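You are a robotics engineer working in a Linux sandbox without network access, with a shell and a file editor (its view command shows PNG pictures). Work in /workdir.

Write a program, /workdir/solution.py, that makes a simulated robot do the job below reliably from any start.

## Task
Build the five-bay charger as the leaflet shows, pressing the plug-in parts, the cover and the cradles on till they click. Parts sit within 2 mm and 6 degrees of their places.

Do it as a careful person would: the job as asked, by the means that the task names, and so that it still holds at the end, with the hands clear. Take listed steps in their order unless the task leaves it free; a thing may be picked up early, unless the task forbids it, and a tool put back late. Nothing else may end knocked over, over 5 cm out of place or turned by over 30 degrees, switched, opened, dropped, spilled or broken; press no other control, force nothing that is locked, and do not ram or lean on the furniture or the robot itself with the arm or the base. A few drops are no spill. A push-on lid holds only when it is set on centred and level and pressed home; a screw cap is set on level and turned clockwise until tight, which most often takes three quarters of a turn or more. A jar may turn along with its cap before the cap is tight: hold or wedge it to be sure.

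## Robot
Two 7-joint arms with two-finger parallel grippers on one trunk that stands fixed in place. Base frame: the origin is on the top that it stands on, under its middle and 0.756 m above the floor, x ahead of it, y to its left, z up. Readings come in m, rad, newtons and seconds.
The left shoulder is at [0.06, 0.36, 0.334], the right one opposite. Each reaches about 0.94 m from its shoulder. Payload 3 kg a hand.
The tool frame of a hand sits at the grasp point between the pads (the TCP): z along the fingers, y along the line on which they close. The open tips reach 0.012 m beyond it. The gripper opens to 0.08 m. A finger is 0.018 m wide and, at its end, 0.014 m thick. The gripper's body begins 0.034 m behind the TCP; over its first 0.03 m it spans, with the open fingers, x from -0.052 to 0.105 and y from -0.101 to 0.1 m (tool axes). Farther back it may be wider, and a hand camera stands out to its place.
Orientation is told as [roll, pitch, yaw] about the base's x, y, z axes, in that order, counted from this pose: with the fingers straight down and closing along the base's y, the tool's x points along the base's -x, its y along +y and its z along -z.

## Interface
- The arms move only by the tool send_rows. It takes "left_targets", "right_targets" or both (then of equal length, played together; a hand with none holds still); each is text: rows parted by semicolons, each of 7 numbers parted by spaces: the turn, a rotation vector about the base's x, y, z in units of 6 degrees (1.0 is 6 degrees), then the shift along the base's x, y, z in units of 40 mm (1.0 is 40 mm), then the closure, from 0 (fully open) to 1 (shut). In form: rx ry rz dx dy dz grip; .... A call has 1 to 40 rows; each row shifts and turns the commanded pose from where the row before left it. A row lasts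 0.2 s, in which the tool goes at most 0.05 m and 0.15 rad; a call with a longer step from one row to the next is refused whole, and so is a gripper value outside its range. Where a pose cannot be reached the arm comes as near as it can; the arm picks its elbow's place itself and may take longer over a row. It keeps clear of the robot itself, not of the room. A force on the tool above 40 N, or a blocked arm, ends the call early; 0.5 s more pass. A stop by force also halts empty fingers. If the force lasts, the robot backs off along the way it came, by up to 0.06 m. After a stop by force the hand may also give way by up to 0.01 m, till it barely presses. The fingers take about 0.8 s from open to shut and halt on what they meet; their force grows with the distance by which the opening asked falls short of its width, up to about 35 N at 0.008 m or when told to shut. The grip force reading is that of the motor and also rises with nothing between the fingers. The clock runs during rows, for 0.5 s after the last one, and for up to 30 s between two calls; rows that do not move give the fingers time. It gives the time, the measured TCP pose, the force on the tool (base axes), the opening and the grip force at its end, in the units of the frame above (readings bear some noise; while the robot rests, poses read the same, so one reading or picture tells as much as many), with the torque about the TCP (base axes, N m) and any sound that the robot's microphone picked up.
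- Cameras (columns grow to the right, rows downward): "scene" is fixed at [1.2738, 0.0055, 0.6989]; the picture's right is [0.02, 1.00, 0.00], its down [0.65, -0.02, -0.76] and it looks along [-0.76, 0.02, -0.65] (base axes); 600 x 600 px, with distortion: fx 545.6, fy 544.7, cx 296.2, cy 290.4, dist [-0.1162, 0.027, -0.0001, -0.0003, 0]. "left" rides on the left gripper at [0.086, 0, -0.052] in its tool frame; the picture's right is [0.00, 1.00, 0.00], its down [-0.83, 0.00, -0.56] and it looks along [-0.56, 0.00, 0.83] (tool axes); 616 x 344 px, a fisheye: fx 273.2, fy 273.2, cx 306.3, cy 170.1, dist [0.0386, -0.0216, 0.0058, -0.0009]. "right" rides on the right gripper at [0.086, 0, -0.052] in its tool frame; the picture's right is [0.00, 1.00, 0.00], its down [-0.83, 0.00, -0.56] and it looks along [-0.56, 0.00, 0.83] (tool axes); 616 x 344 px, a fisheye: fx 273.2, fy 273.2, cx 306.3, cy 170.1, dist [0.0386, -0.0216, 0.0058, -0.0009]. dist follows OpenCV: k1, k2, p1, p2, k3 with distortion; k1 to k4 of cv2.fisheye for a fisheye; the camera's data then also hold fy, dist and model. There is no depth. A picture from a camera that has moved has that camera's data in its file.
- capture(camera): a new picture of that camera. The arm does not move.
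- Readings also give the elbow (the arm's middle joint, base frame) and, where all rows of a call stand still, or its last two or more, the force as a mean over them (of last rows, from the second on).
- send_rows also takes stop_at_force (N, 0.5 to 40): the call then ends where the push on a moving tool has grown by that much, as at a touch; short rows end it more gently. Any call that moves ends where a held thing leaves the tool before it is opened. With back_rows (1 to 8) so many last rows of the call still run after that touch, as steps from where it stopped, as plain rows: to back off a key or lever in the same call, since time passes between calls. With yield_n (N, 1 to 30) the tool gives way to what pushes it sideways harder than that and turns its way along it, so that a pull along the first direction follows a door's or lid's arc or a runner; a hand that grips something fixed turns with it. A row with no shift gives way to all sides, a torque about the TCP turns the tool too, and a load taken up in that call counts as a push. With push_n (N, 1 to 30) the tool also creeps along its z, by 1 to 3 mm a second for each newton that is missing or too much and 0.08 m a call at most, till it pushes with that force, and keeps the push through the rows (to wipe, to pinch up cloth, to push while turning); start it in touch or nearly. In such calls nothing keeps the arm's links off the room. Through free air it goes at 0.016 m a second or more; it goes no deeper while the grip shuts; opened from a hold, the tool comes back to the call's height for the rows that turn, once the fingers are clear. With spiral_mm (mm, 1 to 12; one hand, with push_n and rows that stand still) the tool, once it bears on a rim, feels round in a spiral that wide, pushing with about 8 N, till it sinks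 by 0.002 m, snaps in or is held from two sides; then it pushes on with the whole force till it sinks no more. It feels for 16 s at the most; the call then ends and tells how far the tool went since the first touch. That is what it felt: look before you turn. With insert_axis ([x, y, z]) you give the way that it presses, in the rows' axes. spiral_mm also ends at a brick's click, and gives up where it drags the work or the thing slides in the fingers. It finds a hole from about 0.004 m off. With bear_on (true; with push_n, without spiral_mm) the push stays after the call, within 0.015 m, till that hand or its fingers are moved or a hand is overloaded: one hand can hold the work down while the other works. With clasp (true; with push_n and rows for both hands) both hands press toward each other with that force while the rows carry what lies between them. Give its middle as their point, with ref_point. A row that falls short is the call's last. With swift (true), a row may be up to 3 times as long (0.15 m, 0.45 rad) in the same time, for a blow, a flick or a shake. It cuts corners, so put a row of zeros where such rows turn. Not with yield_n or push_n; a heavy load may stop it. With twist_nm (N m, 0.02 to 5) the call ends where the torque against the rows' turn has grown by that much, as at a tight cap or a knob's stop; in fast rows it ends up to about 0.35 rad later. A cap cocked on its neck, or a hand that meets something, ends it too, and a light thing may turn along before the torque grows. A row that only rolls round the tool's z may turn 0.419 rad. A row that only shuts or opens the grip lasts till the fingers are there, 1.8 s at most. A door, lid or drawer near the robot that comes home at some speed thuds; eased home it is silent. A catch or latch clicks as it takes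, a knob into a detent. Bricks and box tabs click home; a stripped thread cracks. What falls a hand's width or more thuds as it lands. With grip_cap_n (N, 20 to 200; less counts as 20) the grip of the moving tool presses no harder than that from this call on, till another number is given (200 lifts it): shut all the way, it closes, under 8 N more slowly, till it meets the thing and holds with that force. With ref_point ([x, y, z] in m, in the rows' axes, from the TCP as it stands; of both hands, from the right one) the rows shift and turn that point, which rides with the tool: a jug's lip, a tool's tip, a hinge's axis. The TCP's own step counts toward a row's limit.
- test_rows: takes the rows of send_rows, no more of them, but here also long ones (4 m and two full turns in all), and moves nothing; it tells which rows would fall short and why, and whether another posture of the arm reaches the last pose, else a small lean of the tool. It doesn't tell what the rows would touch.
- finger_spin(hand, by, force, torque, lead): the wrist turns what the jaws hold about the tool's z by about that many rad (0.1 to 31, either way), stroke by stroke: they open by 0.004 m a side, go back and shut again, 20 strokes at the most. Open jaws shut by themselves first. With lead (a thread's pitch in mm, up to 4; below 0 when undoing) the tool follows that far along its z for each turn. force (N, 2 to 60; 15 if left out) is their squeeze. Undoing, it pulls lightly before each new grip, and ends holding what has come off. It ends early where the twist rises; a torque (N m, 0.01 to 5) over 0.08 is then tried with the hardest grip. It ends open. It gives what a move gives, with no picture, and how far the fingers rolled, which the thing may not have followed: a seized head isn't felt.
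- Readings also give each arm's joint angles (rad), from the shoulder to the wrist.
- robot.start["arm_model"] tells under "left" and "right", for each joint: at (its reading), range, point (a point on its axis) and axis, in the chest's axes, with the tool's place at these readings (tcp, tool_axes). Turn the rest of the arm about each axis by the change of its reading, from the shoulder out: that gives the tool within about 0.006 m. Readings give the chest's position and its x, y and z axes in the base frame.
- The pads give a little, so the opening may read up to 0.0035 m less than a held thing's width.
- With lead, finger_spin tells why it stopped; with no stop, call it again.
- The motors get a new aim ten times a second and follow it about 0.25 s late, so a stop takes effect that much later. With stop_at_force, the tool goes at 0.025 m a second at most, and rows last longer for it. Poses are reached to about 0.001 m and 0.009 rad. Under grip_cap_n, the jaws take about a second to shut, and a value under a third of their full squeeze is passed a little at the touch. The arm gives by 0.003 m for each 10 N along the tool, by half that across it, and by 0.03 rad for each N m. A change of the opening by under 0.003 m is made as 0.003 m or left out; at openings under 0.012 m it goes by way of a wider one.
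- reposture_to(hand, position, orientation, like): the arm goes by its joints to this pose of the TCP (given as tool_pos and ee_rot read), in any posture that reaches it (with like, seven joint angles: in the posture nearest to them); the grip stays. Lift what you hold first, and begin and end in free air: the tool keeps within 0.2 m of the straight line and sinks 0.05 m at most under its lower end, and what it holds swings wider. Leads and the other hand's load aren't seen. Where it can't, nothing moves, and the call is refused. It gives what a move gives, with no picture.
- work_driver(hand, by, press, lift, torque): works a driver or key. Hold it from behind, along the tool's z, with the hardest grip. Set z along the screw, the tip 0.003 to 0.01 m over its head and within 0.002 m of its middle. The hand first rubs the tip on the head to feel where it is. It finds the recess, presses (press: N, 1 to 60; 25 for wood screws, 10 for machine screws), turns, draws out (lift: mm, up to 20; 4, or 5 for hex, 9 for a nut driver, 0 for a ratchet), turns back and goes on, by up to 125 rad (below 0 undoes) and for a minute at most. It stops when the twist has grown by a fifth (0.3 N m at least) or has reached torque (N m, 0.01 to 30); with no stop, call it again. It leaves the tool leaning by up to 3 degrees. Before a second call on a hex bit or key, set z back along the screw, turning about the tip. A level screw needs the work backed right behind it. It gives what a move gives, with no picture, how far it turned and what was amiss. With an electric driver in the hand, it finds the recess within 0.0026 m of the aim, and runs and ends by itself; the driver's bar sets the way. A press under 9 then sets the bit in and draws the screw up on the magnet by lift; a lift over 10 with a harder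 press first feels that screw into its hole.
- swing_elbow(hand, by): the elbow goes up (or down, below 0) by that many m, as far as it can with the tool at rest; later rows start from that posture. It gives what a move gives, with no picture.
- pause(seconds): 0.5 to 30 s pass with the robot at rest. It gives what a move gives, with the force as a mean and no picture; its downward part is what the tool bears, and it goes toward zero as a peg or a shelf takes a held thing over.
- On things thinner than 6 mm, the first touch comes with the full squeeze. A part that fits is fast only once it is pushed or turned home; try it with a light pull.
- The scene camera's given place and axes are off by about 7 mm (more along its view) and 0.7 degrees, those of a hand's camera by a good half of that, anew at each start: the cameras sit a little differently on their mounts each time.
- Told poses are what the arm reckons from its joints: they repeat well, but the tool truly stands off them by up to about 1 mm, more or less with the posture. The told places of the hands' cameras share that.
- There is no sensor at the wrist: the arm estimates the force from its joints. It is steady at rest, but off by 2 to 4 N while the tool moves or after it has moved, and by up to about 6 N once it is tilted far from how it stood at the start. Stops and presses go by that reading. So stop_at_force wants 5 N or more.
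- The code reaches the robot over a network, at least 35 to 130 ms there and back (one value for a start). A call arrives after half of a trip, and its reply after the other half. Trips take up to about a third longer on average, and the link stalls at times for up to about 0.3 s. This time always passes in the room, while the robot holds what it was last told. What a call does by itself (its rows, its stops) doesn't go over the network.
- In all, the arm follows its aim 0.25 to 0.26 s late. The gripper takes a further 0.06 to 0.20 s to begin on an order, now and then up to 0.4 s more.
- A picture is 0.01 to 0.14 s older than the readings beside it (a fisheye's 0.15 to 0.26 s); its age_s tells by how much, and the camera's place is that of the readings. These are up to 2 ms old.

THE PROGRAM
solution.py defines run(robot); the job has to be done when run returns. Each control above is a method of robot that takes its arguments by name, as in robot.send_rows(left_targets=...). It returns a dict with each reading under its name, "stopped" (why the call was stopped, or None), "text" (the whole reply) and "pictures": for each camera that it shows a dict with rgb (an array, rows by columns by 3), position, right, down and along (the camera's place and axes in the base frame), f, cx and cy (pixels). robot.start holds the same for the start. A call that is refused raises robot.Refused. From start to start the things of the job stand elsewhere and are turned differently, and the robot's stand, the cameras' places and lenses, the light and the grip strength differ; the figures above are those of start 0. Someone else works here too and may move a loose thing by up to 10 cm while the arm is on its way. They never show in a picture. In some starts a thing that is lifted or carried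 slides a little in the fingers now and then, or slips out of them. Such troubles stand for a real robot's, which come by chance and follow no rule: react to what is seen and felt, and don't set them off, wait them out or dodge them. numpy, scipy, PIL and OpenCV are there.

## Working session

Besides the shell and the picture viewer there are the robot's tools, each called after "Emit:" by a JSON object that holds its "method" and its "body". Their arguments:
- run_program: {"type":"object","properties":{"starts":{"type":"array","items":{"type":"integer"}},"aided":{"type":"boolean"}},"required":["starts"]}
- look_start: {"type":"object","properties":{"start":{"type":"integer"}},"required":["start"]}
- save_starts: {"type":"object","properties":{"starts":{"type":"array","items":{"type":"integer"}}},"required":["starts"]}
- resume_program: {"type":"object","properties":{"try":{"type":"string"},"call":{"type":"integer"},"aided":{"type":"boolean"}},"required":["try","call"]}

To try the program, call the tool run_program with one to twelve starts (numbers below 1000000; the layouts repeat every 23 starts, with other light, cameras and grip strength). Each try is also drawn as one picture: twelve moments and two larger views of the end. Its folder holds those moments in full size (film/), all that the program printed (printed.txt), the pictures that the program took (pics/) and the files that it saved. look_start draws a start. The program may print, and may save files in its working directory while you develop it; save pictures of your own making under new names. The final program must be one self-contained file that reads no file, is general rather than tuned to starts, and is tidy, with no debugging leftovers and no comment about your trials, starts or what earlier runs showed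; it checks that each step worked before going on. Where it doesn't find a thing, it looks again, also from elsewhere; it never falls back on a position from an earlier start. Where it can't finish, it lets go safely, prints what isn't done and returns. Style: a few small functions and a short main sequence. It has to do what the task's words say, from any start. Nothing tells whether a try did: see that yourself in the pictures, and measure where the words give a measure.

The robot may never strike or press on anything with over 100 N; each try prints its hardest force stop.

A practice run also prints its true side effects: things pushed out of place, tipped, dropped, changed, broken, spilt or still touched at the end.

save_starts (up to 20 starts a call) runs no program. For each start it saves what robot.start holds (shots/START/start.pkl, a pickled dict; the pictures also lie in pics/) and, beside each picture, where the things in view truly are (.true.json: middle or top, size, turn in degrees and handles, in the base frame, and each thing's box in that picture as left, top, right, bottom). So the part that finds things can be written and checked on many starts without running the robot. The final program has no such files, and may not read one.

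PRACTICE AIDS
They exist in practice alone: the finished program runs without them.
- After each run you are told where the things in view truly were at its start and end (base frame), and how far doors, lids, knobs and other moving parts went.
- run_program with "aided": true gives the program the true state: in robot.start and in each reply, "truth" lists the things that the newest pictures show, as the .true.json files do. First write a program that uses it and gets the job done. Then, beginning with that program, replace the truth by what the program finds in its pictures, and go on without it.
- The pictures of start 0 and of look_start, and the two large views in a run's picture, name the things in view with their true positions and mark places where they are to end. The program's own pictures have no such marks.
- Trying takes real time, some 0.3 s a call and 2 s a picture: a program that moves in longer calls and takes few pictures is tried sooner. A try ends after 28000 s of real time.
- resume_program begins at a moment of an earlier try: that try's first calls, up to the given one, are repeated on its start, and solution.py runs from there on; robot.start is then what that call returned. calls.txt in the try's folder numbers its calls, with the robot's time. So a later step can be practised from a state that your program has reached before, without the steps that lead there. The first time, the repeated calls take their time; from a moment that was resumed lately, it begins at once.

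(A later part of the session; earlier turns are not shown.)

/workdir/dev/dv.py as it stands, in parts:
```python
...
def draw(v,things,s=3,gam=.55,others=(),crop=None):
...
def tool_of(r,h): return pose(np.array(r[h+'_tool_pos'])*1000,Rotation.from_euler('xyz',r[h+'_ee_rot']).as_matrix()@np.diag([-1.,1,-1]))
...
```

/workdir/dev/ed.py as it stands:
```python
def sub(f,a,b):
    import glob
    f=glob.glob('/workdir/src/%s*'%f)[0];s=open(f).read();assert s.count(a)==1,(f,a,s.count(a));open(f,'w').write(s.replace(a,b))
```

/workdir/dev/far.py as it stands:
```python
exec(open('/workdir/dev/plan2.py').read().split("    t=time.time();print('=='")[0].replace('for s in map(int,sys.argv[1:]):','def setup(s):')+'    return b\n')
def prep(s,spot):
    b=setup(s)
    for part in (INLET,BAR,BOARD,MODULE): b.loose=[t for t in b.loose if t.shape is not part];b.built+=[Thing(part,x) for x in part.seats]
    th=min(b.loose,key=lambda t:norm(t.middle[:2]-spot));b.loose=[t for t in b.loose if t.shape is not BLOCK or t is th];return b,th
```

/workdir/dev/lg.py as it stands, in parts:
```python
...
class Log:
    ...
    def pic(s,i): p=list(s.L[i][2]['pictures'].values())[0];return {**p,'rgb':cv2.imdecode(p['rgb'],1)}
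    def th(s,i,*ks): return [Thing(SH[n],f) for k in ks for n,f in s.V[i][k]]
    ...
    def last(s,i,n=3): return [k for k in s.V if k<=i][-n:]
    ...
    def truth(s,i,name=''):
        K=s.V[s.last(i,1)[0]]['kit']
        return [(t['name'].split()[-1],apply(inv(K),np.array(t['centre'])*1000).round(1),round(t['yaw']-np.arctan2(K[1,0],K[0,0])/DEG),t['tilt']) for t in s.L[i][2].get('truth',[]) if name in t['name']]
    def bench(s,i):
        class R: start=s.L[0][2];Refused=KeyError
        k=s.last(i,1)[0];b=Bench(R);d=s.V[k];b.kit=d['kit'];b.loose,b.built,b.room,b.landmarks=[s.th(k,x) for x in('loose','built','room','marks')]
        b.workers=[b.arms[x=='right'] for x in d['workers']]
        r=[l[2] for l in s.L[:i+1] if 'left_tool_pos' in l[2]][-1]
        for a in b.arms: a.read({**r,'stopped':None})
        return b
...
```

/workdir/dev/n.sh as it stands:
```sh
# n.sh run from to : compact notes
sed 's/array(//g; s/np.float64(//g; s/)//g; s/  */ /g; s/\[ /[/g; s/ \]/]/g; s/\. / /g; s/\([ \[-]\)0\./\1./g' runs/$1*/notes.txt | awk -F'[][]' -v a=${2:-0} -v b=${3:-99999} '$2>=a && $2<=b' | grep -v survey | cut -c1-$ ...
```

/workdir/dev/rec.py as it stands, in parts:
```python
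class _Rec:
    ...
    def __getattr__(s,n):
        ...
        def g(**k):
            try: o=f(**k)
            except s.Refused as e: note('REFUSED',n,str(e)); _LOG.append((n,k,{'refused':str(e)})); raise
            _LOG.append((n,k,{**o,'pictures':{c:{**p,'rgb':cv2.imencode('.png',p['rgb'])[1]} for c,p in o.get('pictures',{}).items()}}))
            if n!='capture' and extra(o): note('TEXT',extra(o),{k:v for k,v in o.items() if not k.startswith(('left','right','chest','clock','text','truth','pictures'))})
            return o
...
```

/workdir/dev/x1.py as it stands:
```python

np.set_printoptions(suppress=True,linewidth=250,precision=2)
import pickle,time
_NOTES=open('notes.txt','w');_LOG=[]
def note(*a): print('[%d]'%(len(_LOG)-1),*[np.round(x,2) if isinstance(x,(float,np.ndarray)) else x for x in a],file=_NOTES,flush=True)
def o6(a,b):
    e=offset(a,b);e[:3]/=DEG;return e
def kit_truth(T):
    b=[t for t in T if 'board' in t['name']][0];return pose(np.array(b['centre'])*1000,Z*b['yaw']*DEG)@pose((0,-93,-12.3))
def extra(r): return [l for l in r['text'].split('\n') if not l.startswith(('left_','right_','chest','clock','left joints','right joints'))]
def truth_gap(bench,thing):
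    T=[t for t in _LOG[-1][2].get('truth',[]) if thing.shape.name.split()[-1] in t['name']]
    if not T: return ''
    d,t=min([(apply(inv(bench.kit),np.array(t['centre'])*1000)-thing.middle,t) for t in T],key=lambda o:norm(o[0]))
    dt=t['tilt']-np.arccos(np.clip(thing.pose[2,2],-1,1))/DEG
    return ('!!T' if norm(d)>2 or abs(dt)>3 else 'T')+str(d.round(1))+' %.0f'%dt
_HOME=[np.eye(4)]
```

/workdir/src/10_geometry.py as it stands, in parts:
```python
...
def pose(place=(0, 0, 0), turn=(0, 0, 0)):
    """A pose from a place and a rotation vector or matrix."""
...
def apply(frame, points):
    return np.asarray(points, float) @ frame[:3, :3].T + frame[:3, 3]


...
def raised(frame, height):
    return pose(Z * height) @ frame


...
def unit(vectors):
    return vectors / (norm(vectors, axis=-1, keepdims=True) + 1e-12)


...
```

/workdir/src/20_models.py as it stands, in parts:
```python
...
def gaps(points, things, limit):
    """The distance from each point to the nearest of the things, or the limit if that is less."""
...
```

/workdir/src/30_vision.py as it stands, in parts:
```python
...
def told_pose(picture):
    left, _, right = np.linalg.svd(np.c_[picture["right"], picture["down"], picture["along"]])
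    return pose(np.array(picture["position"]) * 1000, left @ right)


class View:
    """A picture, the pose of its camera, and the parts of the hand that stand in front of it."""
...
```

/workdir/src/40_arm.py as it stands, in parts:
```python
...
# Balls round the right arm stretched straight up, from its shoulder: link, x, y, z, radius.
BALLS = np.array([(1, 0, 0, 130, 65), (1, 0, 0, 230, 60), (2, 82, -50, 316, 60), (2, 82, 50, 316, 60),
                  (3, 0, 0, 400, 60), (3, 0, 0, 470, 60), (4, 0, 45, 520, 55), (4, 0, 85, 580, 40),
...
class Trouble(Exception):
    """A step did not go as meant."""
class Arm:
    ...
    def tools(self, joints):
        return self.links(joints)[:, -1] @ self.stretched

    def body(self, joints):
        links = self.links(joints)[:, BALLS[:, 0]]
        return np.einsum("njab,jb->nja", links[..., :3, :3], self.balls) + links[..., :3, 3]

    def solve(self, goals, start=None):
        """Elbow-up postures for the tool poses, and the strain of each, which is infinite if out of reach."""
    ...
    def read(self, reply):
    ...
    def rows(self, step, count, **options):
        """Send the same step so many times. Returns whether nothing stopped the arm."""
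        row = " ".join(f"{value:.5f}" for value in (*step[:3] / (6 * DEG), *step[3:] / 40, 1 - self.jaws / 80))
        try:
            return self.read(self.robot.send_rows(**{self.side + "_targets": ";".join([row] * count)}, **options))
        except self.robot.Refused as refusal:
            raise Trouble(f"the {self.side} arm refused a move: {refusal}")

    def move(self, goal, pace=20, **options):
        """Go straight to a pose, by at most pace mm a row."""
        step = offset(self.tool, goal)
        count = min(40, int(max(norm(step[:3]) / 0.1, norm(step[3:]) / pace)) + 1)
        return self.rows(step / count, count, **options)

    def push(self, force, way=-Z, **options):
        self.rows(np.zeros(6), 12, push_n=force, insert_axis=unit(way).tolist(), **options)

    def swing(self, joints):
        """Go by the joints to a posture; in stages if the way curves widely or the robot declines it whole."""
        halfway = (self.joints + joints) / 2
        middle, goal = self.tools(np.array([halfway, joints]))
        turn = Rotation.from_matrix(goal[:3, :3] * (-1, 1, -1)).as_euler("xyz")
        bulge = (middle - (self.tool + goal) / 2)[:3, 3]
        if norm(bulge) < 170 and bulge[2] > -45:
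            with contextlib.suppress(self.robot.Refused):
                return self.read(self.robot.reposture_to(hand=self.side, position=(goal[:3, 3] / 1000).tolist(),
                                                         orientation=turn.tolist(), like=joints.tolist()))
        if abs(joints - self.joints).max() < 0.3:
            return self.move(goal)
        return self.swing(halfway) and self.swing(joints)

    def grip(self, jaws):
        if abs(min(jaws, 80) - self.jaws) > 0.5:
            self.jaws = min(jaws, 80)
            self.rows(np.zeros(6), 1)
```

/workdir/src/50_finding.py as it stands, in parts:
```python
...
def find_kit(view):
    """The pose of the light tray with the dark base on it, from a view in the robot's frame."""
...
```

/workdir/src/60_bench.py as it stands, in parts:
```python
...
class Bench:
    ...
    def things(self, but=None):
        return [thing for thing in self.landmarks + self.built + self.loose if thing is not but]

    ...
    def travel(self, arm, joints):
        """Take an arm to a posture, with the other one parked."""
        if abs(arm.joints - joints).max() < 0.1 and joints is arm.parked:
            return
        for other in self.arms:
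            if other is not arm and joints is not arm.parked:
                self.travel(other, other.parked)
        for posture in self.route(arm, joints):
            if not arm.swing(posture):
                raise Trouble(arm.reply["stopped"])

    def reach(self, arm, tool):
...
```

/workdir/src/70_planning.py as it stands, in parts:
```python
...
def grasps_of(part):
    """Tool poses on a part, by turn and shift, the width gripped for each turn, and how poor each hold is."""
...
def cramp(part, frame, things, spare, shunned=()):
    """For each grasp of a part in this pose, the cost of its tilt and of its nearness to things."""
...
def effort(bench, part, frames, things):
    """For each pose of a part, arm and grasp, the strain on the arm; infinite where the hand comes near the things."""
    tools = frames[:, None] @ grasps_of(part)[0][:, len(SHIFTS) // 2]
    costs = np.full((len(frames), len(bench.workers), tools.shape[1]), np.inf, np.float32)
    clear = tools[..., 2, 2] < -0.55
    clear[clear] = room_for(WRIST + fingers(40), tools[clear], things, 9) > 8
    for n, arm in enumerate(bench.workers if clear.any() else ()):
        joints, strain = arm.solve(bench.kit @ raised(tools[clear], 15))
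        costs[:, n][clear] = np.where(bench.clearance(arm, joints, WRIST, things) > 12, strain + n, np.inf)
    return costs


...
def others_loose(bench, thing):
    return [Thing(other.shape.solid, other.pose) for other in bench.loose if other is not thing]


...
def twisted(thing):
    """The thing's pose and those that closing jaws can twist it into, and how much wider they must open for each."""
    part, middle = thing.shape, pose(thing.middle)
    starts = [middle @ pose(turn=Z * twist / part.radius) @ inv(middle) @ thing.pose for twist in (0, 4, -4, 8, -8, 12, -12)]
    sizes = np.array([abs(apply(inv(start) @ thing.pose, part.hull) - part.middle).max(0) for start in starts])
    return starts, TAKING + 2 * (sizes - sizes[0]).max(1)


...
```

```bash
cd /workdir; bash dev/n.sh 013_start17 463 672 170 | grep -v "^\[5[0-3]"; python3 - <<'E'
exec(open('dev/lg.py').read())
L=Log('013_start17')
for i in (468,471,481,494,497,544,557,570,583,633,647): print(i,[t for t in L.truth(L.last(i,1)[0],'block') if t[1][0]>300],[ (t.pose[:3].round(2).tolist()) for t in L.th(L.last(i+4,1)[0],'loose') if t.shape is BLOCK])
for i in (472,485,498,499,548,561,574,587,588,637,638,651,652):
    r=L.L[i][2]
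    if 'left_tool_pos' in r: t=inv(L.V[L.last(i,1)[0]]['kit'])@tool_of(r,'left');print(i,t[:3,3],t[:3,1],t[:3,2],r['left_ft_force'],r['left_opening'],r['left_joint angles'][3])
E
```

```text
[468] inspect contact block [378.79 78.59 -2.92] 16 ([378.9, 78.2, -2.9], .69
[468] plan 26.2 left 24.3 [4.5 0 -10.] twist 0 tilt [30, 30, 30] [200 146.15 6.] [0 1 .]
[471] last look [.19 .1 .14 -.25 -.5 .21] .74 .69 138
[472] TEXT ['the left forearm leant on something, up to 36 N', 'hardest press of base, trunk or arm so far: 39 N', 'stops so far: 1', 'stopped in row 7 (left hand: the ar
[472] TROUBLE the fingers met something beside the contact block
[473] TEXT ['hardest press of base, trunk or arm so far: 39 N', 'stops so far: 1'] {'stopped': None, 'hardest press of base, trunk or arm so far': '39 N', 'stops so far':
[474] TEXT ['hardest press of base, trunk or arm so far: 39 N', 'stops so far: 1'] {'stopped': None, 'hardest press of base, trunk or arm so far': '39 N', 'stops so far':
[475] TEXT ['hardest press of base, trunk or arm so far: 39 N', 'stops so far: 1'] {'stopped': None, 'hardest press of base, trunk or arm so far': '39 N', 'stops so far':
[476] TEXT ['hardest press of base, trunk or arm so far: 39 N', 'stops so far: 1'] {'stopped': None, 'hardest press of base, trunk or arm so far': '39 N', 'stops so far':
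[478] TEXT ['hardest press of base, trunk or arm so far: 39 N', 'stops so far: 1'] {'stopped': None, 'hardest press of base, trunk or arm so far': '39 N', 'stops so far':
[480] TEXT ['hardest press of base, trunk or arm so far: 39 N', 'stops so far: 1'] {'stopped': None, 'hardest press of base, trunk or arm so far': '39 N', 'stops so far':
[481] inspect contact block [378.88 78.18 -2.85] 16 ([378.8, 78.1, -2.8], .71
[481] plan 27.18 left 24.3 [4.5 0 -10.] twist 0 tilt [30, 30, 30] [200 146.15 6.] [0 1 .]
[482] TEXT ['hardest press of base, trunk or arm so far: 39 N', 'stops so far: 1'] {'stopped': None, 'hardest press of base, trunk or arm so far': '39 N', 'stops so far':
[483] TEXT ['hardest press of base, trunk or arm so far: 39 N', 'stops so far: 1'] {'stopped': None, 'hardest press of base, trunk or arm so far': '39 N', 'stops so far':
[484] last look [.02 .12 -.13 .44 .15 .16] .83 .71 138
[485] TEXT ['the left forearm leant on something, up to 35 N', 'hardest press of base, trunk or arm so far: 45 N', 'stops so far: 2', 'stopped in row 7 (left hand: the ar
[485] TROUBLE the fingers met something beside the contact block
[486] TEXT ['hardest press of base, trunk or arm so far: 45 N', 'stops so far: 2'] {'stopped': None, 'hardest press of base, trunk or arm so far': '45 N', 'stops so far':
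[487] TEXT ['hardest press of base, trunk or arm so far: 45 N', 'stops so far: 2'] {'stopped': None, 'hardest press of base, trunk or arm so far': '45 N', 'stops so far':
[488] TEXT ['hardest press of base, trunk or arm so far: 45 N', 'stops so far: 2'] {'stopped': None, 'hardest press of base, trunk or arm so far': '45 N', 'stops so far':
[489] TEXT ['hardest press of base, trunk or arm so far: 45 N', 'stops so far: 2'] {'stopped': None, 'hardest press of base, trunk or arm so far': '45 N', 'stops so far':
[491] TEXT ['hardest press of base, trunk or arm so far: 45 N', 'stops so far: 2'] {'stopped': None, 'hardest press of base, trunk or arm so far': '45 N', 'stops so far':
[493] TEXT ['hardest press of base, trunk or arm so far: 45 N', 'stops so far: 2'] {'stopped': None, 'hardest press of base, trunk or arm so far': '45 N', 'stops so far':
[494] inspect contact block [378.79 78.07 -2.81] 16 ([378.9, 78.1, -2.9], .69
[494] plan 28.59 left 24.3 [4.5 0 -10.] twist 0 tilt [30, 30, 20] [205.07 143.53 6.95] [.17 .98 .]
[495] TEXT ['hardest press of base, trunk or arm so far: 45 N', 'stops so far: 2'] {'stopped': None, 'hardest press of base, trunk or arm so far': '45 N', 'stops so far':
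[496] TEXT ['hardest press of base, trunk or arm so far: 45 N', 'stops so far: 2'] {'stopped': None, 'hardest press of base, trunk or arm so far': '45 N', 'stops so far':
[497] last look [.17 .07 .09 .19 .17 .11] .84 .69 138
[498] TEXT ['the left forearm leant on something, up to 29 N', 'hardest press of base, trunk or arm so far: 45 N', 'stops so far: 2'] {'stopped': None, 'the left forearm 
[499] TEXT ['the left forearm leant on something, up to 31 N', 'hardest press of base, trunk or arm so far: 45 N', 'stops so far: 3', 'stopped in row 1 (left hand: the ar
[499] gripped 24.3 8.9 [-13.31 2.24 17.17] [.5 -3.5 -1.]
[499] TROUBLE the fingers missed the contact block
[541] TEXT ['hardest press of base, trunk or arm so far: 45 N', 'stops so far: 3'] {'stopped': None, 'hardest press of base, trunk or arm so far': '45 N', 'stops so far':
[543] TEXT ['hardest press of base, trunk or arm so far: 45 N', 'stops so far: 3'] {'stopped': None, 'hardest press of base, trunk or arm so far': '45 N', 'stops so far':
[544] inspect contact block [380.92 81.44 -3.03] 16 ([381 , 81.5, -3.], .7
[544] plan 28.47 left 24.3 [4.5 0 -10.] twist 0 tilt [30, 30, 20] [205.07 143.53 6.95] [.17 .98 .]
[545] TEXT ['hardest press of base, trunk or arm so far: 45 N', 'stops so far: 3'] {'stopped': None, 'hardest press of base, trunk or arm so far': '45 N', 'stops so far':
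[546] TEXT ['hardest press of base, trunk or arm so far: 45 N', 'stops so far: 3'] {'stopped': None, 'hardest press of base, trunk or arm so far': '45 N', 'stops so far':
[547] last look [.1 .05 .06 .04 .01 .13] .77 .7 138
[548] TEXT ['the left forearm leant on something, up to 28 N', 'hardest press of base, trunk or arm so far: 45 N', 'stops so far: 4', 'stopped in row 7 (left hand: the ar
[548] TROUBLE the fingers met something beside the contact block
[549] TEXT ['hardest press of base, trunk or arm so far: 45 N', 'stops so far: 4'] {'stopped': None, 'hardest press of base, trunk or arm so far': '45 N', 'stops so far':
[550] TEXT ['hardest press of base, trunk or arm so far: 45 N', 'stops so far: 4'] {'stopped': None, 'hardest press of base, trunk or arm so far': '45 N', 'stops so far':
[551] TEXT ['hardest press of base, trunk or arm so far: 45 N', 'stops so far: 4'] {'stopped': None, 'hardest press of base, trunk or arm so far': '45 N', 'stops so far':
[552] TEXT ['hardest press of base, trunk or arm so far: 45 N', 'stops so far: 4'] {'stopped': None, 'hardest press of base, trunk or arm so far': '45 N', 'stops so far':
[554] TEXT ['hardest press of base, trunk or arm so far: 45 N', 'stops so far: 4'] {'stopped': None, 'hardest press of base, trunk or arm so far': '45 N', 'stops so far':
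[556] TEXT ['hardest press of base, trunk or arm so far: 45 N', 'stops so far: 4'] {'stopped': None, 'hardest press of base, trunk or arm so far': '45 N', 'stops so far':
[557] inspect contact block [380.98 81.47 -3.01] 16 ([380.9, 81.4, -2.8], .69
[557] plan 31.46 left 24.3 [4.5 0 -10.] twist 0 tilt [30, 30, 30] [196.92 145.33 6.] [0 1 .]
[558] TEXT ['hardest press of base, trunk or arm so far: 45 N', 'stops so far: 4'] {'stopped': None, 'hardest press of base, trunk or arm so far': '45 N', 'stops so far':
[559] TEXT ['hardest press of base, trunk or arm so far: 45 N', 'stops so far: 4'] {'stopped': None, 'hardest press of base, trunk or arm so far': '45 N', 'stops so far':
[560] last look [-.01 .06 .14 -.46 -.47 -.05] .82 .69 138
[561] TEXT ['the left forearm leant on something, up to 29 N', 'hardest press of base, trunk or arm so far: 45 N', 'stops so far: 5', 'stopped in row 7 (left hand: the ar
[561] TROUBLE the fingers met something beside the contact block
[562] TEXT ['hardest press of base, trunk or arm so far: 45 N', 'stops so far: 5'] {'stopped': None, 'hardest press of base, trunk or arm so far': '45 N', 'stops so far':
[563] TEXT ['hardest press of base, trunk or arm so far: 45 N', 'stops so far: 5'] {'stopped': None, 'hardest press of base, trunk or arm so far': '45 N', 'stops so far':
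[564] TEXT ['hardest press of base, trunk or arm so far: 45 N', 'stops so far: 5'] {'stopped': None, 'hardest press of base, trunk or arm so far': '45 N', 'stops so far':
[565] TEXT ['hardest press of base, trunk or arm so far: 45 N', 'stops so far: 5'] {'stopped': None, 'hardest press of base, trunk or arm so far': '45 N', 'stops so far':
[567] TEXT ['hardest press of base, trunk or arm so far: 45 N', 'stops so far: 5'] {'stopped': None, 'hardest press of base, trunk or arm so far': '45 N', 'stops so far':
[569] TEXT ['hardest press of base, trunk or arm so far: 45 N', 'stops so far: 5'] {'stopped': None, 'hardest press of base, trunk or arm so far': '45 N', 'stops so far':
[570] inspect contact block [380.92 81.43 -2.84] 16 ([381 , 81.4, -2.9], .68
[570] plan 29.57 left 24.3 [4.5 0 -10.] twist 0 tilt [30, 30, 20] [205.07 143.53 6.95] [.17 .98 .]
[571] TEXT ['hardest press of base, trunk or arm so far: 45 N', 'stops so far: 5'] {'stopped': None, 'hardest press of base, trunk or arm so far': '45 N', 'stops so far':
[572] TEXT ['hardest press of base, trunk or arm so far: 45 N', 'stops so far: 5'] {'stopped': None, 'hardest press of base, trunk or arm so far': '45 N', 'stops so far':
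[573] last look [.07 .08 .09 .05 -.08 .2] .76 .68 138
[574] TEXT ['the left forearm leant on something, up to 24 N', 'hardest press of base, trunk or arm so far: 45 N', 'stops so far: 6', 'stopped in row 7 (left hand: the ar
[574] TROUBLE the fingers met something beside the contact block
[575] TEXT ['hardest press of base, trunk or arm so far: 45 N', 'stops so far: 6'] {'stopped': None, 'hardest press of base, trunk or arm so far': '45 N', 'stops so far':
[576] TEXT ['hardest press of base, trunk or arm so far: 45 N', 'stops so far: 6'] {'stopped': None, 'hardest press of base, trunk or arm so far': '45 N', 'stops so far':
[577] TEXT ['hardest press of base, trunk or arm so far: 45 N', 'stops so far: 6'] {'stopped': None, 'hardest press of base, trunk or arm so far': '45 N', 'stops so far':
[578] TEXT ['hardest press of base, trunk or arm so far: 45 N', 'stops so far: 6'] {'stopped': None, 'hardest press of base, trunk or arm so far': '45 N', 'stops so far':
[580] TEXT ['hardest press of base, trunk or arm so far: 45 N', 'stops so far: 6'] {'stopped': None, 'hardest press of base, trunk or arm so far': '45 N', 'stops so far':
[582] TEXT ['hardest press of base, trunk or arm so far: 45 N', 'stops so far: 6'] {'stopped': None, 'hardest press of base, trunk or arm so far': '45 N', 'stops so far':
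[583] inspect contact block [380.98 81.35 -2.91] 16 ([380.9, 81.3, -2.9], .66
[583] plan 28.98 left 24.3 [4.5 0 -10.] twist 0 tilt [30, 30, 20] [205.07 143.53 6.95] [.17 .98 .]
[584] TEXT ['hardest press of base, trunk or arm so far: 45 N', 'stops so far: 6'] {'stopped': None, 'hardest press of base, trunk or arm so far': '45 N', 'stops so far':
[585] TEXT ['hardest press of base, trunk or arm so far: 45 N', 'stops so far: 6'] {'stopped': None, 'hardest press of base, trunk or arm so far': '45 N', 'stops so far':
[586] last look [.08 .13 .16 -.52 -.35 .16] .79 .66 138
[587] TEXT ['the left forearm leant on something, up to 21 N', 'hardest press of base, trunk or arm so far: 45 N', 'stops so far: 6'] {'stopped': None, 'the left forearm 
[588] TEXT ['the left forearm leant on something, up to 26 N', 'hardest press of base, trunk or arm so far: 45 N', 'stops so far: 7', 'stopped in row 1 (left hand: the ar
[588] gripped 24.3 8.9 [-10.18 2.99 16.67] [-.7 -3.6 -.2]
[588] TROUBLE the fingers missed the contact block
[589] TEXT ['hardest press of base, trunk or arm so far: 45 N', 'stops so far: 7'] {'stopped': None, 'hardest press of base, trunk or arm so far': '45 N', 'stops so far':
[590] TEXT ['hardest press of base, trunk or arm so far: 45 N', 'stops so far: 7'] {'stopped': None, 'hardest press of base, trunk or arm so far': '45 N', 'stops so far':
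[591] TEXT ['hardest press of base, trunk or arm so far: 45 N', 'stops so far: 7'] {'stopped': None, 'hardest press of base, trunk or arm so far': '45 N', 'stops so far':
[592] TEXT ['hardest press of base, trunk or arm so far: 45 N', 'stops so far: 7'] {'stopped': None, 'hardest press of base, trunk or arm so far': '45 N', 'stops so far':
[594] TEXT ['hardest press of base, trunk or arm so far: 45 N', 'stops so far: 7'] {'stopped': None, 'hardest press of base, trunk or arm so far': '45 N', 'stops so far':
[596] TEXT ['hardest press of base, trunk or arm so far: 45 N', 'stops so far: 7'] {'stopped': None, 'hardest press of base, trunk or arm so far': '45 N', 'stops so far':
[598] TEXT ['hardest press of base, trunk or arm so far: 45 N', 'stops so far: 7'] {'stopped': None, 'hardest press of base, trunk or arm so far': '45 N', 'stops so far':
[600] TEXT ['hardest press of base, trunk or arm so far: 45 N', 'stops so far: 7'] {'stopped': None, 'hardest press of base, trunk or arm so far': '45 N', 'stops so far':
[602] TEXT ['hardest press of base, trunk or arm so far: 45 N', 'stops so far: 7'] {'stopped': None, 'hardest press of base, trunk or arm so far': '45 N', 'stops so far':
[604] TEXT ['hardest press of base, trunk or arm so far: 45 N', 'stops so far: 7'] {'stopped': None, 'hardest press of base, trunk or arm so far': '45 N', 'stops so far':
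[606] TEXT ['hardest press of base, trunk or arm so far: 45 N', 'stops so far: 7'] {'stopped': None, 'hardest press of base, trunk or arm so far': '45 N', 'stops so far':
[608] TEXT ['hardest press of base, trunk or arm so far: 45 N', 'stops so far: 7'] {'stopped': None, 'hardest press of base, trunk or arm so far': '45 N', 'stops so far':
[610] TEXT ['hardest press of base, trunk or arm so far: 45 N', 'stops so far: 7'] {'stopped': None, 'hardest press of base, trunk or arm so far': '45 N', 'stops so far':
[612] TEXT ['hardest press of base, trunk or arm so far: 45 N', 'stops so far: 7'] {'stopped': None, 'hardest press of base, trunk or arm so far': '45 N', 'stops so far':
[614] TEXT ['hardest press of base, trunk or arm so far: 45 N', 'stops so far: 7'] {'stopped': None, 'hardest press of base, trunk or arm so far': '45 N', 'stops so far':
[616] TEXT ['hardest press of base, trunk or arm so far: 45 N', 'stops so far: 7'] {'stopped': None, 'hardest press of base, trunk or arm so far': '45 N', 'stops so far':
[618] TEXT ['hardest press of base, trunk or arm so far: 45 N', 'stops so far: 7'] {'stopped': None, 'hardest press of base, trunk or arm so far': '45 N', 'stops so far':
[620] TEXT ['hardest press of base, trunk or arm so far: 45 N', 'stops so far: 7'] {'stopped': None, 'hardest press of base, trunk or arm so far': '45 N', 'stops so far':
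[622] TEXT ['hardest press of base, trunk or arm so far: 45 N', 'stops so far: 7'] {'stopped': None, 'hardest press of base, trunk or arm so far': '45 N', 'stops so far':
[624] TEXT ['hardest press of base, trunk or arm so far: 45 N', 'stops so far: 7'] {'stopped': None, 'hardest press of base, trunk or arm so far': '45 N', 'stops so far':
[626] TEXT ['hardest press of base, trunk or arm so far: 45 N', 'stops so far: 7'] {'stopped': None, 'hardest press of base, trunk or arm so far': '45 N', 'stops so far':
[628] TEXT ['hardest press of base, trunk or arm so far: 45 N', 'stops so far: 7'] {'stopped': None, 'hardest press of base, trunk or arm so far': '45 N', 'stops so far':
[630] TEXT ['hardest press of base, trunk or arm so far: 45 N', 'stops so far: 7'] {'stopped': None, 'hardest press of base, trunk or arm so far': '45 N', 'stops so far':
[632] TEXT ['hardest press of base, trunk or arm so far: 45 N', 'stops so far: 7'] {'stopped': None, 'hardest press of base, trunk or arm so far': '45 N', 'stops so far':
[633] inspect contact block [381.5 85.93 -3.04] 16 ([381.6, 86.1, -2.9], .67
[633] plan 30.76 left 24.3 [4.5 0 -10.] twist 0 tilt [30, 30, 30] [196.92 145.33 6.] [0 1 .]
[634] TEXT ['hardest press of base, trunk or arm so far: 45 N', 'stops so far: 7'] {'stopped': None, 'hardest press of base, trunk or arm so far': '45 N', 'stops so far':
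[635] TEXT ['hardest press of base, trunk or arm so far: 45 N', 'stops so far: 7'] {'stopped': None, 'hardest press of base, trunk or arm so far': '45 N', 'stops so far':
[636] last look [.08 .1 .04 -.62 -.95 .21] .82 .67 138
[637] TEXT ['the left forearm leant on something, up to 9 N', 'hardest press of base, trunk or arm so far: 45 N', 'stops so far: 7'] {'stopped': None, 'the left forearm l
[638] TEXT ['the left forearm leant on something, up to 10 N', 'hardest press of base, trunk or arm so far: 45 N', 'stops so far: 7'] {'stopped': None, 'the left forearm 
[638] gripped 24.3 14.5 [-1.83 -.02 1.14] [.3 -3.8 -.3]
[638] TROUBLE the fingers missed the contact block
[639] TEXT ['the left forearm leant on something, up to 11 N', 'hardest press of base, trunk or arm so far: 45 N', 'stops so far: 7'] {'stopped': None, 'the left forearm 
[640] TEXT ['the left forearm leant on something, up to 11 N', 'hardest press of base, trunk or arm so far: 45 N', 'stops so far: 7'] {'stopped': None, 'the left forearm 
[641] TEXT ['hardest press of base, trunk or arm so far: 45 N', 'stops so far: 7'] {'stopped': None, 'hardest press of base, trunk or arm so far': '45 N', 'stops so far':
[642] TEXT ['hardest press of base, trunk or arm so far: 45 N', 'stops so far: 7'] {'stopped': None, 'hardest press of base, trunk or arm so far': '45 N', 'stops so far':
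[644] TEXT ['hardest press of base, trunk or arm so far: 45 N', 'stops so far: 7'] {'stopped': None, 'hardest press of base, trunk or arm so far': '45 N', 'stops so far':
[646] TEXT ['hardest press of base, trunk or arm so far: 45 N', 'stops so far: 7'] {'stopped': None, 'hardest press of base, trunk or arm so far': '45 N', 'stops so far':
[647] inspect contact block [381.58 86.05 -2.88] 16 ([382.6, 89.5, -2.9], .66
[647] plan 31.1 left 24.3 [4.5 0 -10.] twist 0 tilt [40, 40, 40] [196.92 145.33 6.] [0 1 .]
[648] TEXT ['hardest press of base, trunk or arm so far: 45 N', 'stops so far: 7'] {'stopped': None, 'hardest press of base, trunk or arm so far': '45 N', 'stops so far':
[649] TEXT ['hardest press of base, trunk or arm so far: 45 N', 'stops so far: 7'] {'stopped': None, 'hardest press of base, trunk or arm so far': '45 N', 'stops so far':
[650] last look [-.02 .16 -.23 .19 .11 -.01] .72 .66 101
[651] TEXT ['hardest press of base, trunk or arm so far: 45 N', 'stops so far: 7'] {'stopped': None, 'hardest press of base, trunk or arm so far': '45 N', 'stops so far':
[652] TEXT ['hardest press of base, trunk or arm so far: 45 N', 'stops so far: 7'] {'stopped': None, 'hardest press of base, trunk or arm so far': '45 N', 'stops so far':
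[652] gripped 24.3 22.9 [.2 -.5 .45] [-1.5 -4.2 .1]
[653] TEXT ['hardest press of base, trunk or arm so far: 45 N', 'stops so far: 7'] {'stopped': None, 'hardest press of base, trunk or arm so far': '45 N', 'stops so far':
[654] TEXT ['hardest press of base, trunk or arm so far: 45 N', 'stops so far: 7'] {'stopped': None, 'hardest press of base, trunk or arm so far': '45 N', 'stops so far':
[655] TEXT ['the left upper arm leant on something, up to 12 N', 'hardest press of base, trunk or arm so far: 45 N', 'stops so far: 7'] {'stopped': None, 'the left upper 
[656] TEXT ['hardest press of base, trunk or arm so far: 45 N', 'stops so far: 7'] {'stopped': None, 'hardest press of base, trunk or arm so far': '45 N', 'stops so far':
[657] TEXT ['hardest press of base, trunk or arm so far: 45 N', 'stops so far: 7'] {'stopped': None, 'hardest press of base, trunk or arm so far': '45 N', 'stops so far':
[658] load [.01 .01 .01 -.07 .21 -.11] .62 22.9 T[.3 .5 -.8] 0
[658] line [.12 -.07 -.03 .3 .69 -12.35] .84
[659] TEXT ['hardest press of base, trunk or arm so far: 45 N', 'stops so far: 7'] {'stopped': None, 'hardest press of base, trunk or arm so far': '45 N', 'stops so far':
[660] load [.02 0 -.01 -.04 .02 -.07] .67 22.9 T[.6 .1 -.3] -0
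[660] line [-.04 -.08 -.07 0 -.5 .89] .84
[661] TEXT ['hardest press of base, trunk or arm so far: 45 N', 'stops so far: 7'] {'stopped': None, 'hardest press of base, trunk or arm so far': '45 N', 'stops so far':
[661] set [.02 .08 .07 -.41 .68 .5] [-2.8 .2 -.4]
[662] TEXT ['hardest press of base, trunk or arm so far: 45 N', 'stops so far: 7'] {'stopped': None, 'hardest press of base, trunk or arm so far': '45 N', 'stops so far':
[663] TEXT ['hardest press of base, trunk or arm so far: 45 N', 'stops so far: 7'] {'stopped': None, 'hardest press of base, trunk or arm so far': '45 N', 'stops so far':
[664] TEXT ['hardest press of base, trunk or arm so far: 45 N', 'stops so far: 7'] {'stopped': None, 'hardest press of base, trunk or arm so far': '45 N', 'stops so far':
[665] TEXT ['hardest press of base, trunk or arm so far: 45 N', 'stops so far: 7'] {'stopped': None, 'hardest press of base, trunk or arm so far': '45 N', 'stops so far':
[667] TEXT ['hardest press of base, trunk or arm so far: 45 N', 'stops so far: 7'] {'stopped': None, 'hardest press of base, trunk or arm so far': '45 N', 'stops so far':
[669] TEXT ['hardest press of base, trunk or arm so far: 45 N', 'stops so far: 7'] {'stopped': None, 'hardest press of base, trunk or arm so far': '45 N', 'stops so far':
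[670] inspect contact block [199.93 140.87 6.68] 16 ([199.8, 140.6, 6.], .59
[670] plan 14.07 right 14.0 [0 0 -15.] twist 0 tilt [40, 50, 40] [238 -14.48 8.95] [0 .17 .98]
[671] TEXT ['hardest press of base, trunk or arm so far: 45 N', 'stops so far: 7'] {'stopped': None, 'hardest press of base, trunk or arm so far': '45 N', 'stops so far':
[672] TEXT ['hardest press of base, trunk or arm so far: 45 N', 'stops so far: 7'] {'stopped': None, 'hardest press of base, trunk or arm so far': '45 N', 'stops so far':
468 [('block', array([378.9,  77.9,  -3.4]), -27, 90)] [[[-0.89, -0.0, 0.45, 376.1], [0.45, 0.0, 0.89, 72.7], [-0.0, 1.0, -0.0, -2.85]]]
471 [('block', array([378.4,  78.4,  -3.8]), -27, 90)] [[[-0.89, -0.0, 0.45, 376.1], [0.45, 0.0, 0.89, 72.7], [-0.0, 1.0, -0.0, -2.85]]]
481 [('block', array([378.5,  77.8,  -3.1]), -27, 90)] [[[-0.89, -0.0, 0.45, 376.04], [0.45, 0.0, 0.89, 72.57], [-0.0, 1.0, -0.0, -2.81]]]
494 [('block', array([379. ,  78.3,  -2.9]), -27, 90)] [[[-0.89, 0.0, 0.45, 376.08], [0.45, 0.0, 0.89, 72.66], [0.0, 1.0, -0.0, -2.93]]]
497 [('block', array([378.8,  78.8,  -3.4]), -27, 90)] [[[-0.89, 0.0, 0.45, 376.08], [0.45, 0.0, 0.89, 72.66], [0.0, 1.0, -0.0, -2.93]]]
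544 [('block', array([381.2,  82.2,  -2.9]), -27, 90)] [[[-0.89, 0.0, 0.45, 378.21], [0.45, -0.0, 0.89, 75.97], [0.0, 1.0, 0.0, -3.01]]]
557 [('block', array([380.4,  81.6,  -3.5]), -27, 90)] [[[-0.89, -0.0, 0.45, 378.15], [0.45, 0.0, 0.89, 75.94], [-0.0, 1.0, -0.0, -2.84]]]
570 [('block', array([380.5,  81.1,  -3. ]), -27, 90)] [[[-0.89, 0.0, 0.45, 378.19], [0.45, 0.0, 0.89, 75.87], [-0.0, 1.0, -0.0, -2.9]]]
583 [('block', array([380.2,  81.5,  -3.3]), -27, 90)] [[[-0.89, 0.0, 0.45, 378.15], [0.45, 0.0, 0.89, 75.8], [0.0, 1.0, -0.0, -2.87]]]
633 [('block', array([381.9,  85.8,  -3.3]), -26, 90)] [[[-0.9, -0.0, 0.44, 378.85], [0.44, -0.0, 0.9, 80.54], [-0.0, 1.0, 0.0, -2.88]]]
647 [('block', array([382.8,  89.6,  -2.7]), -20, 90)] [[[-0.94, -0.0, 0.33, 380.6], [0.33, 0.0, 0.94, 83.71], [-0.0, 1.0, -0.0, -2.85]]]
472 [380.17  80.9   29.99] [-0.45 -0.89  0.  ] [ 0.45 -0.23 -0.86] [-0.5, -1.8, -0.7] 0.0321 0.873
485 [381.13  82.07  29.22] [-0.45 -0.89  0.  ] [ 0.45 -0.23 -0.86] [0.7, -4.3, -1.1] 0.0323 0.873
498 [379.73  78.28  15.74] [-0.45 -0.89  0.  ] [ 0.45 -0.23 -0.86] [-0.6, -2.1, 1.0] 0.0329 0.794
499 [381.31  80.05  29.84] [-0.45 -0.89 -0.  ] [ 0.45 -0.23 -0.86] [0.5, -3.5, -1.0] 0.0089 0.853
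548 [382.13  80.09  30.97] [-0.45 -0.89  0.  ] [ 0.45 -0.23 -0.86] [0.5, -4.1, -0.5] 0.0329 0.846
561 [381.92  79.93  28.74] [-0.45 -0.89  0.  ] [ 0.45 -0.23 -0.86] [-0.4, -3.5, 0.0] 0.0327 0.846
574 [381.54  81.99  27.58] [-0.45 -0.89  0.  ] [ 0.45 -0.23 -0.86] [1.5, -2.9, -1.2] 0.0323 0.86
587 [380.38  80.84  14.03] [-0.45 -0.89  0.01] [ 0.45 -0.23 -0.86] [-1.1, -1.5, -0.4] 0.0325 0.806
588 [381.41  84.5   27.73] [-0.45 -0.9   0.01] [ 0.45 -0.23 -0.86] [-0.7, -3.6, -0.2] 0.0089 0.874
637 [380.35  85.35  10.54] [-0.44 -0.9   0.  ] [ 0.45 -0.23 -0.86] [0.5, -2.5, -0.3] 0.0319 0.833
638 [380.62  85.18  10.74] [-0.44 -0.9   0.  ] [ 0.45 -0.23 -0.86] [0.3, -3.8, -0.3] 0.0145 0.831
651 [379.3   90.29   8.5 ] [-0.33 -0.94  0.01] [ 0.6  -0.22 -0.77] [-1.7, -4.1, 0.1] 0.0329 0.974
652 [379.3   90.29   8.5 ] [-0.33 -0.94  0.01] [ 0.6  -0.22 -0.77] [-1.5, -4.2, 0.1] 0.0229 0.974
```

```bash
cd /workdir; python3 - <<'E'
s=open('dev/x1.py').read()
s=s.replace("'left joints','right joints'))]","'left joints','right joints','hardest press','stops so far'))]")
open('dev/x1.py','w').write(s)
s=open('dev/rec.py').read()
s=s.replace("note('TEXT',extra(o),{k:v for k,v in o.items() if not k.startswith(('left','right','chest','clock','text','truth','pictures'))})","note('TEXT',extra(o))")
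open('dev/rec.py','w').write(s)
E
python3 - <<'E'
exec(open('dev/lg.py').read())
L=Log('013_start17');b=L.bench(498);a=b.arms[0]
print(b.room[0].pose.round(2))
for i in (472,498,587,637,651,654,655):
    j=np.array([L.L[i][2]['left_joint angles']]);body=apply(inv(b.kit),a.body(j))[0]
    print(i,j,(gaps(body,b.room[:1],200)-BALLS[:,4]).round())
    if i==637: print(apply(inv(b.room[0].pose),body).round())
i=[k for k,l in enumerate(L.L) if l[0]=='capture'][0];p=L.pic(i);v=View(p,told_pose(p));k=find_kit(v)[1];v.pose=inv(k)@v.pose
print(o6(k,b.kit))
cv2.imwrite('v/a.png',draw(v,[b.room[0],b.landmarks[2]],2,.8)[200:1000,300:1200])
E
```

```text
[[  1.     0.01  -0.01 -35.8 ]
 [ -0.01   0.5   -0.87 249.49]
 [ -0.01   0.87   0.5  -10.16]
 [  0.     0.     0.     1.  ]]
472 [[ 0.4   1.33 -0.05  0.87 -0.11  0.41 -2.87]] [ 87.  82.  23.  29.  62.  62.  99. 143. 152. 130. 101. 148. 148. 150. 170.]
498 [[ 0.41  1.4  -0.05  0.79 -0.1   0.43 -2.88]] [ 80.  68.   4.  13.  49.  54.  92. 137. 146. 125.  97. 148. 148. 150. 170.]
587 [[ 0.41  1.39 -0.06  0.81 -0.09  0.42 -2.87]] [ 80.  68.   5.  13.  49.  54.  91. 136. 145. 123.  94. 148. 148. 150. 170.]
637 [[ 0.4   1.39 -0.06  0.83 -0.1   0.41 -2.86]] [ 81.  70.   8.  14.  48.  51.  87. 130. 138. 115.  87. 148. 148. 150. 170.]
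[[-188.  446.  -39.]
 [-109.  433.   21.]
 [   3.  372.    4.]
 [ -56.  326.   71.]
 [  68.  328.  105.]
 [ 114.  276.  111.]
 [ 120.  216.  142.]
 [ 134.  152.  170.]
 [ 168.  109.  178.]
 [ 223.   70.  173.]
 [ 268.  106.  130.]
 [ 308.  142.  203.]
 [ 328.  103.  192.]
 [ 355.   56.  181.]
 [ 306.   15.  187.]]
651 [[ 0.48  1.36 -0.22  0.97 -0.26  0.17 -2.49]] [ 79.  72.  21.  22.  57.  54.  71.  97.  96.  70.  59. 146. 148. 150. 170.]
654 [[ 0.47  1.05 -0.17  1.22 -0.31  0.22 -2.52]] [114. 140. 116. 108. 135. 112. 123. 152. 155. 131. 115. 148. 148. 150. 170.]
655 [[ 0.32  0.98  0.01  1.25  0.08  0.79 -0.81]] [131. 140. 138. 131. 140. 118. 136. 160. 160. 142. 118. 148. 148. 150. 170.]
[ 0.44  0.37 -0.21  0.03  8.45 10.12]
```

View /workdir/v/a.png

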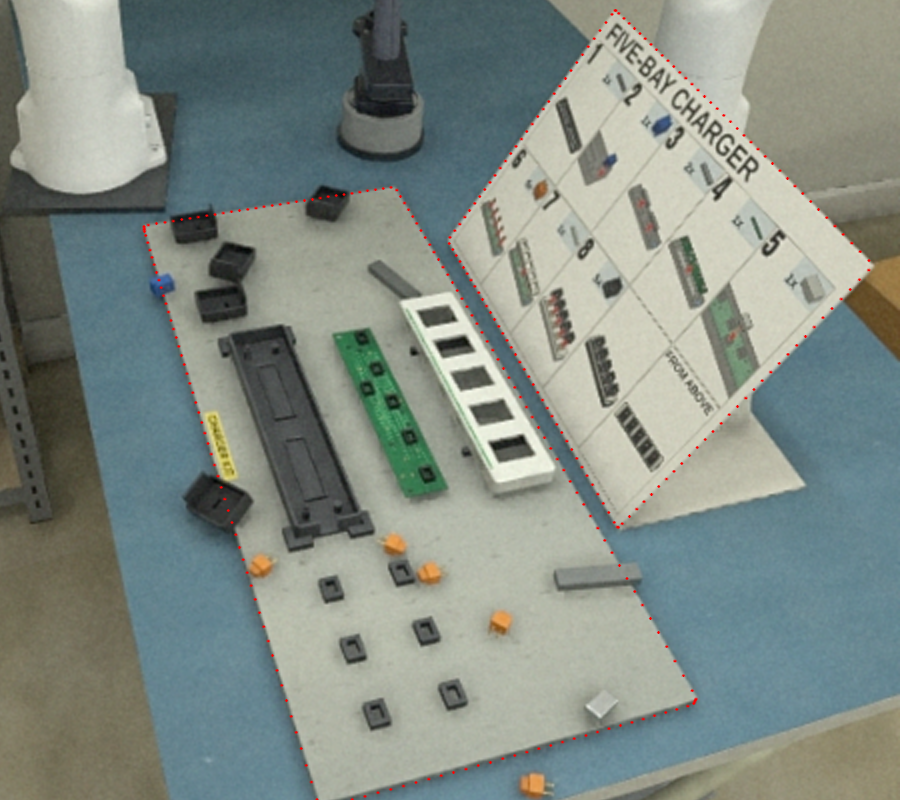

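```bash
cd /workdir; grep -c leant runs/01*/notes.txt; python3 - <<'E'
exec(open('dev/lg.py').read())
L=Log('013_start17');b=L.bench(498);a=b.arms[0]
for i in range(650,662):
    n,k,r=L.L[i]
    if n=='capture': continue
    j=np.array([r['left_joint angles']]);body=apply(inv(b.kit),a.body(j))[0]
    print(i,n,r['clock'],r['left_tool_pos'],j[0],r['left_elbow'],(gaps(body,b.room[:1],200)-BALLS[:,4]).round()[:5],[l for l in r['text'].split('\n') if 'leant' in l],np.round(k.get('like',0),2))
for run in glob.glob('runs/01[23]*'):
    L=Log(run[5:]);m=[]
    b=L.bench(100)
    for i,(n,k,r) in enumerate(L.L):
        if 'left_joint angles' in r:
            for a in b.arms:
                g=gaps(apply(inv(b.kit),a.body(np.array([r[a.side+'_joint angles']])))[0],b.room[:1],200)-BALLS[:,4];m.append(g)
    print(run,np.min(m,0).round())
E
```

```text
runs/010_start6/notes.txt:0
runs/011_start6/notes.txt:0
runs/012_start0/notes.txt:0
runs/012_start13/notes.txt:0
runs/012_start14/notes.txt:0
runs/012_start17/notes.txt:0
runs/012_start2/notes.txt:0
runs/012_start3/notes.txt:0
runs/012_start5/notes.txt:0
runs/012_start8/notes.txt:0
runs/013_start0/notes.txt:0
runs/013_start17/notes.txt:14
651 send_rows 1162.1 [0.8604, 0.0527, 0.0081] [ 0.48  1.36 -0.22  0.97 -0.26  0.17 -2.49] [0.3569, 0.225, 0.3219] [79. 72. 21. 22. 57.] [] 0
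652 send_rows 1163.3 [0.8604, 0.0527, 0.0081] [ 0.48  1.36 -0.22  0.97 -0.26  0.17 -2.49] [0.3569, 0.225, 0.3219] [79. 72. 21. 22. 57.] [] 0
653 send_rows 1165.2 [0.8607, 0.0535, 0.0381] [ 0.48  1.27 -0.21  1.06 -0.27  0.17 -2.49] [0.3569, 0.224, 0.3509] [88. 92. 49. 46. 77.] [] 0
654 reposture_to 1166.4 [0.8606, 0.0534, 0.1265] [ 0.47  1.05 -0.17  1.22 -0.31  0.22 -2.52] [0.3469, 0.2292, 0.42] [114. 140. 116. 108. 135.] [] [ 0.48  1.05 -0.18  1.22 -0.28  0.22 -2.53]
655 reposture_to 1170.4 [0.7929, 0.1031, 0.0802] [ 0.32  0.98  0.01  1.25  0.08  0.79 -0.81] [0.3521, 0.2628, 0.442] [131. 140. 138. 131. 140.] ['the left upper arm leant on something, up to 12 N'] [ 0.31  0.98  0.02  1.25  0.07  0.79 -0.81]
656 reposture_to 1173.8 [0.6764, 0.0592, 0.1287] [0.17 0.9  0.18 1.28 0.47 1.36 0.89] [0.35, 0.2951, 0.4678] [135. 140. 140. 140. 140.] [] [0.15 0.9  0.21 1.28 0.45 1.36 0.9 ]
657 reposture_to 1174.9 [0.6764, 0.059, 0.0377] [0.18 1.06 0.18 1.21 0.47 1.27 0.84] [0.3678, 0.288, 0.4159] [130. 140. 115. 110. 113.] [] [0.17 1.07 0.2  1.22 0.45 1.27 0.85]
659 send_rows 1176.5 [0.6771, 0.06, 0.0252] [0.18 1.09 0.18 1.19 0.46 1.26 0.83] [0.37, 0.2868, 0.4071] [127. 140. 107. 102. 103.] [] 0
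661 send_rows 1179.0 [0.6768, 0.0602, 0.0176] [0.19 1.11 0.18 1.19 0.46 1.26 0.83] [0.371, 0.2868, 0.402] [125. 140. 102.  97.  98.] [] 0
runs/012_start14 [ 31.  57.  30.  84. 140. 140. 145. 160. 148.  93.  69. 148. 136. 113. 134.]
runs/012_start2 [ 79. 103.  81. 112. 129.  94. 118.  92.  68.  21.  25.  72.  88.  70.  48.]
runs/012_start13 [ 55.  94.  64.  87.  97.  78. 121. 134. 122.  82.  51. 118.  96.  72.  54.]
runs/012_start3 [102.  87.  38.  77. 137. 112. 143. 115.  83.  43.  85.  28.  33.  39.   1.]
runs/012_start17 [ 88. 112.  89. 105. 125. 103. 139. 160. 160. 141.  85.  71.  81.  97.  64.]
runs/012_start0 [ 60. 102.  35.  98.  69.  81. 125. 156. 141.  91.  59. 125. 104.  84.  73.]
runs/012_start5 [ 62.  83.  51.  85. 140. 136. 141. 132. 113.  62.  36. 128. 105.  81. 108.]
runs/012_start8 [ 71. 116. 118. 140. 140. 140. 145. 158. 138.  95.  76. 148. 138. 113.  91.]
runs/013_start0 [ 44.  71.  35.  98.  69.  81. 122. 159. 144.  94.  61. 127. 106.  85.  73.]
runs/013_start17 [78. 67.  3. 14. 48. 52. 72. 98. 72. 32. 61. 32. 47. 67. 66.]
```

```bash
cd /workdir; python3 - <<'E'
exec(open('dev/ed.py').read())
sub('40','(2, 82, -50, 316, 60), (2, 82, 50, 316, 60)','(2, 82, -50, 316, 68), (2, 82, 50, 316, 68)')
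sub('70','arm.solve(bench.kit @ raised(tools[clear], 15))','arm.solve(bench.kit @ tools[clear])')
sub('40','''    def push(self, force, way=-Z, **options):
        self.rows(np.zeros(6), 12, push_n=force, insert_axis=unit(way).tolist(), **options)
''','''    def push(self, force, way=-Z, **options):
        """Push, and then relax where the tool has got to. Returns the force that it met."""
        self.rows(np.zeros(6), 12, push_n=force, insert_axis=unit(way).tolist(), **options)
        met = self.force
        if not self.reposture(self.tool, self.joints):
            self.rows(np.zeros(6), 12, push_n=1, insert_axis=unit(way).tolist())
        return met

    def reposture(self, goal, joints):
        """Returns whether the robot took the order."""
        turn = Rotation.from_matrix(goal[:3, :3] * (-1, 1, -1)).as_euler("xyz")
        try:
            reply = self.robot.reposture_to(hand=self.side, position=(goal[:3, 3] / 1000).tolist(),
                                            orientation=turn.tolist(), like=joints.tolist())
        except self.robot.Refused:
            return False
        if not self.read(reply):
            raise Trouble(reply["stopped"])
        return True
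''')
s=open('src/40_arm.py').read()
sub('40',s[s.index('    def swing'):s.index('    def grip')],'''    def swing(self, joints):
        """Go by the joints to a posture; in stages if the way curves widely or the robot declines it whole."""
        halfway = (self.joints + joints) / 2
        middle, goal = self.tools(np.array([halfway, joints]))
        bulge = (middle - (self.tool + goal) / 2)[:3, 3]
        if norm(bulge) < 170 and bulge[2] > -45 and self.reposture(goal, joints):
            return
        if abs(joints - self.joints).max() > 0.3:
            self.swing(halfway)
            self.swing(joints)
        elif not self.move(goal):
            raise Trouble(self.reply["stopped"])

''')
sub('60','''            if not arm.swing(posture):
                raise Trouble(arm.reply["stopped"])
''','''            arm.swing(posture)
''')
E
cat > /tmp/a.py <<'E'
exec(open('/workdir/dev/far.py').read())
b,th=prep(15,(308,-88));print(th.pose.round(2),[apply(inv(b.kit),a.pivots[0]).round() for a in b.workers],[norm(apply(inv(b.kit),a.pivots[0])-th.middle) for a in b.workers])
G,W,P=grasps_of(BLOCK);starts,spares=twisted(th)
for st,sp in zip(starts,spares):
    c=cramp(BLOCK,st,b.things(th)+b.room,sp,others_loose(b,th));e=effort(b,BLOCK,st[None],[])[0].min(0)
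    print(round(sp),'reach',[(W[n],round(np.arccos(-(st@G[n,0])[2,2])/DEG),round((c[n]+P[n]).min(),1)) for n in np.flatnonzero(e<np.inf)[::2]])
E
python3 /tmp/a.py | sed 's/np.float64//g; s/[()]//g'
```

```text
[[ -1.     0.    -0.05 308.37]
 [ -0.05  -0.     1.   -93.84]
 [  0.     1.     0.    -2.7 ]
 [  0.     0.     0.     1.  ]] [array[-324.,  515.,  334.], array[-705.,  -96.,  334.]] [935.718974906462, 1067.9559916026503]
8 reach []
11 reach []
11 reach []
14 reach []
14 reach []
17 reach []
17 reach []
```

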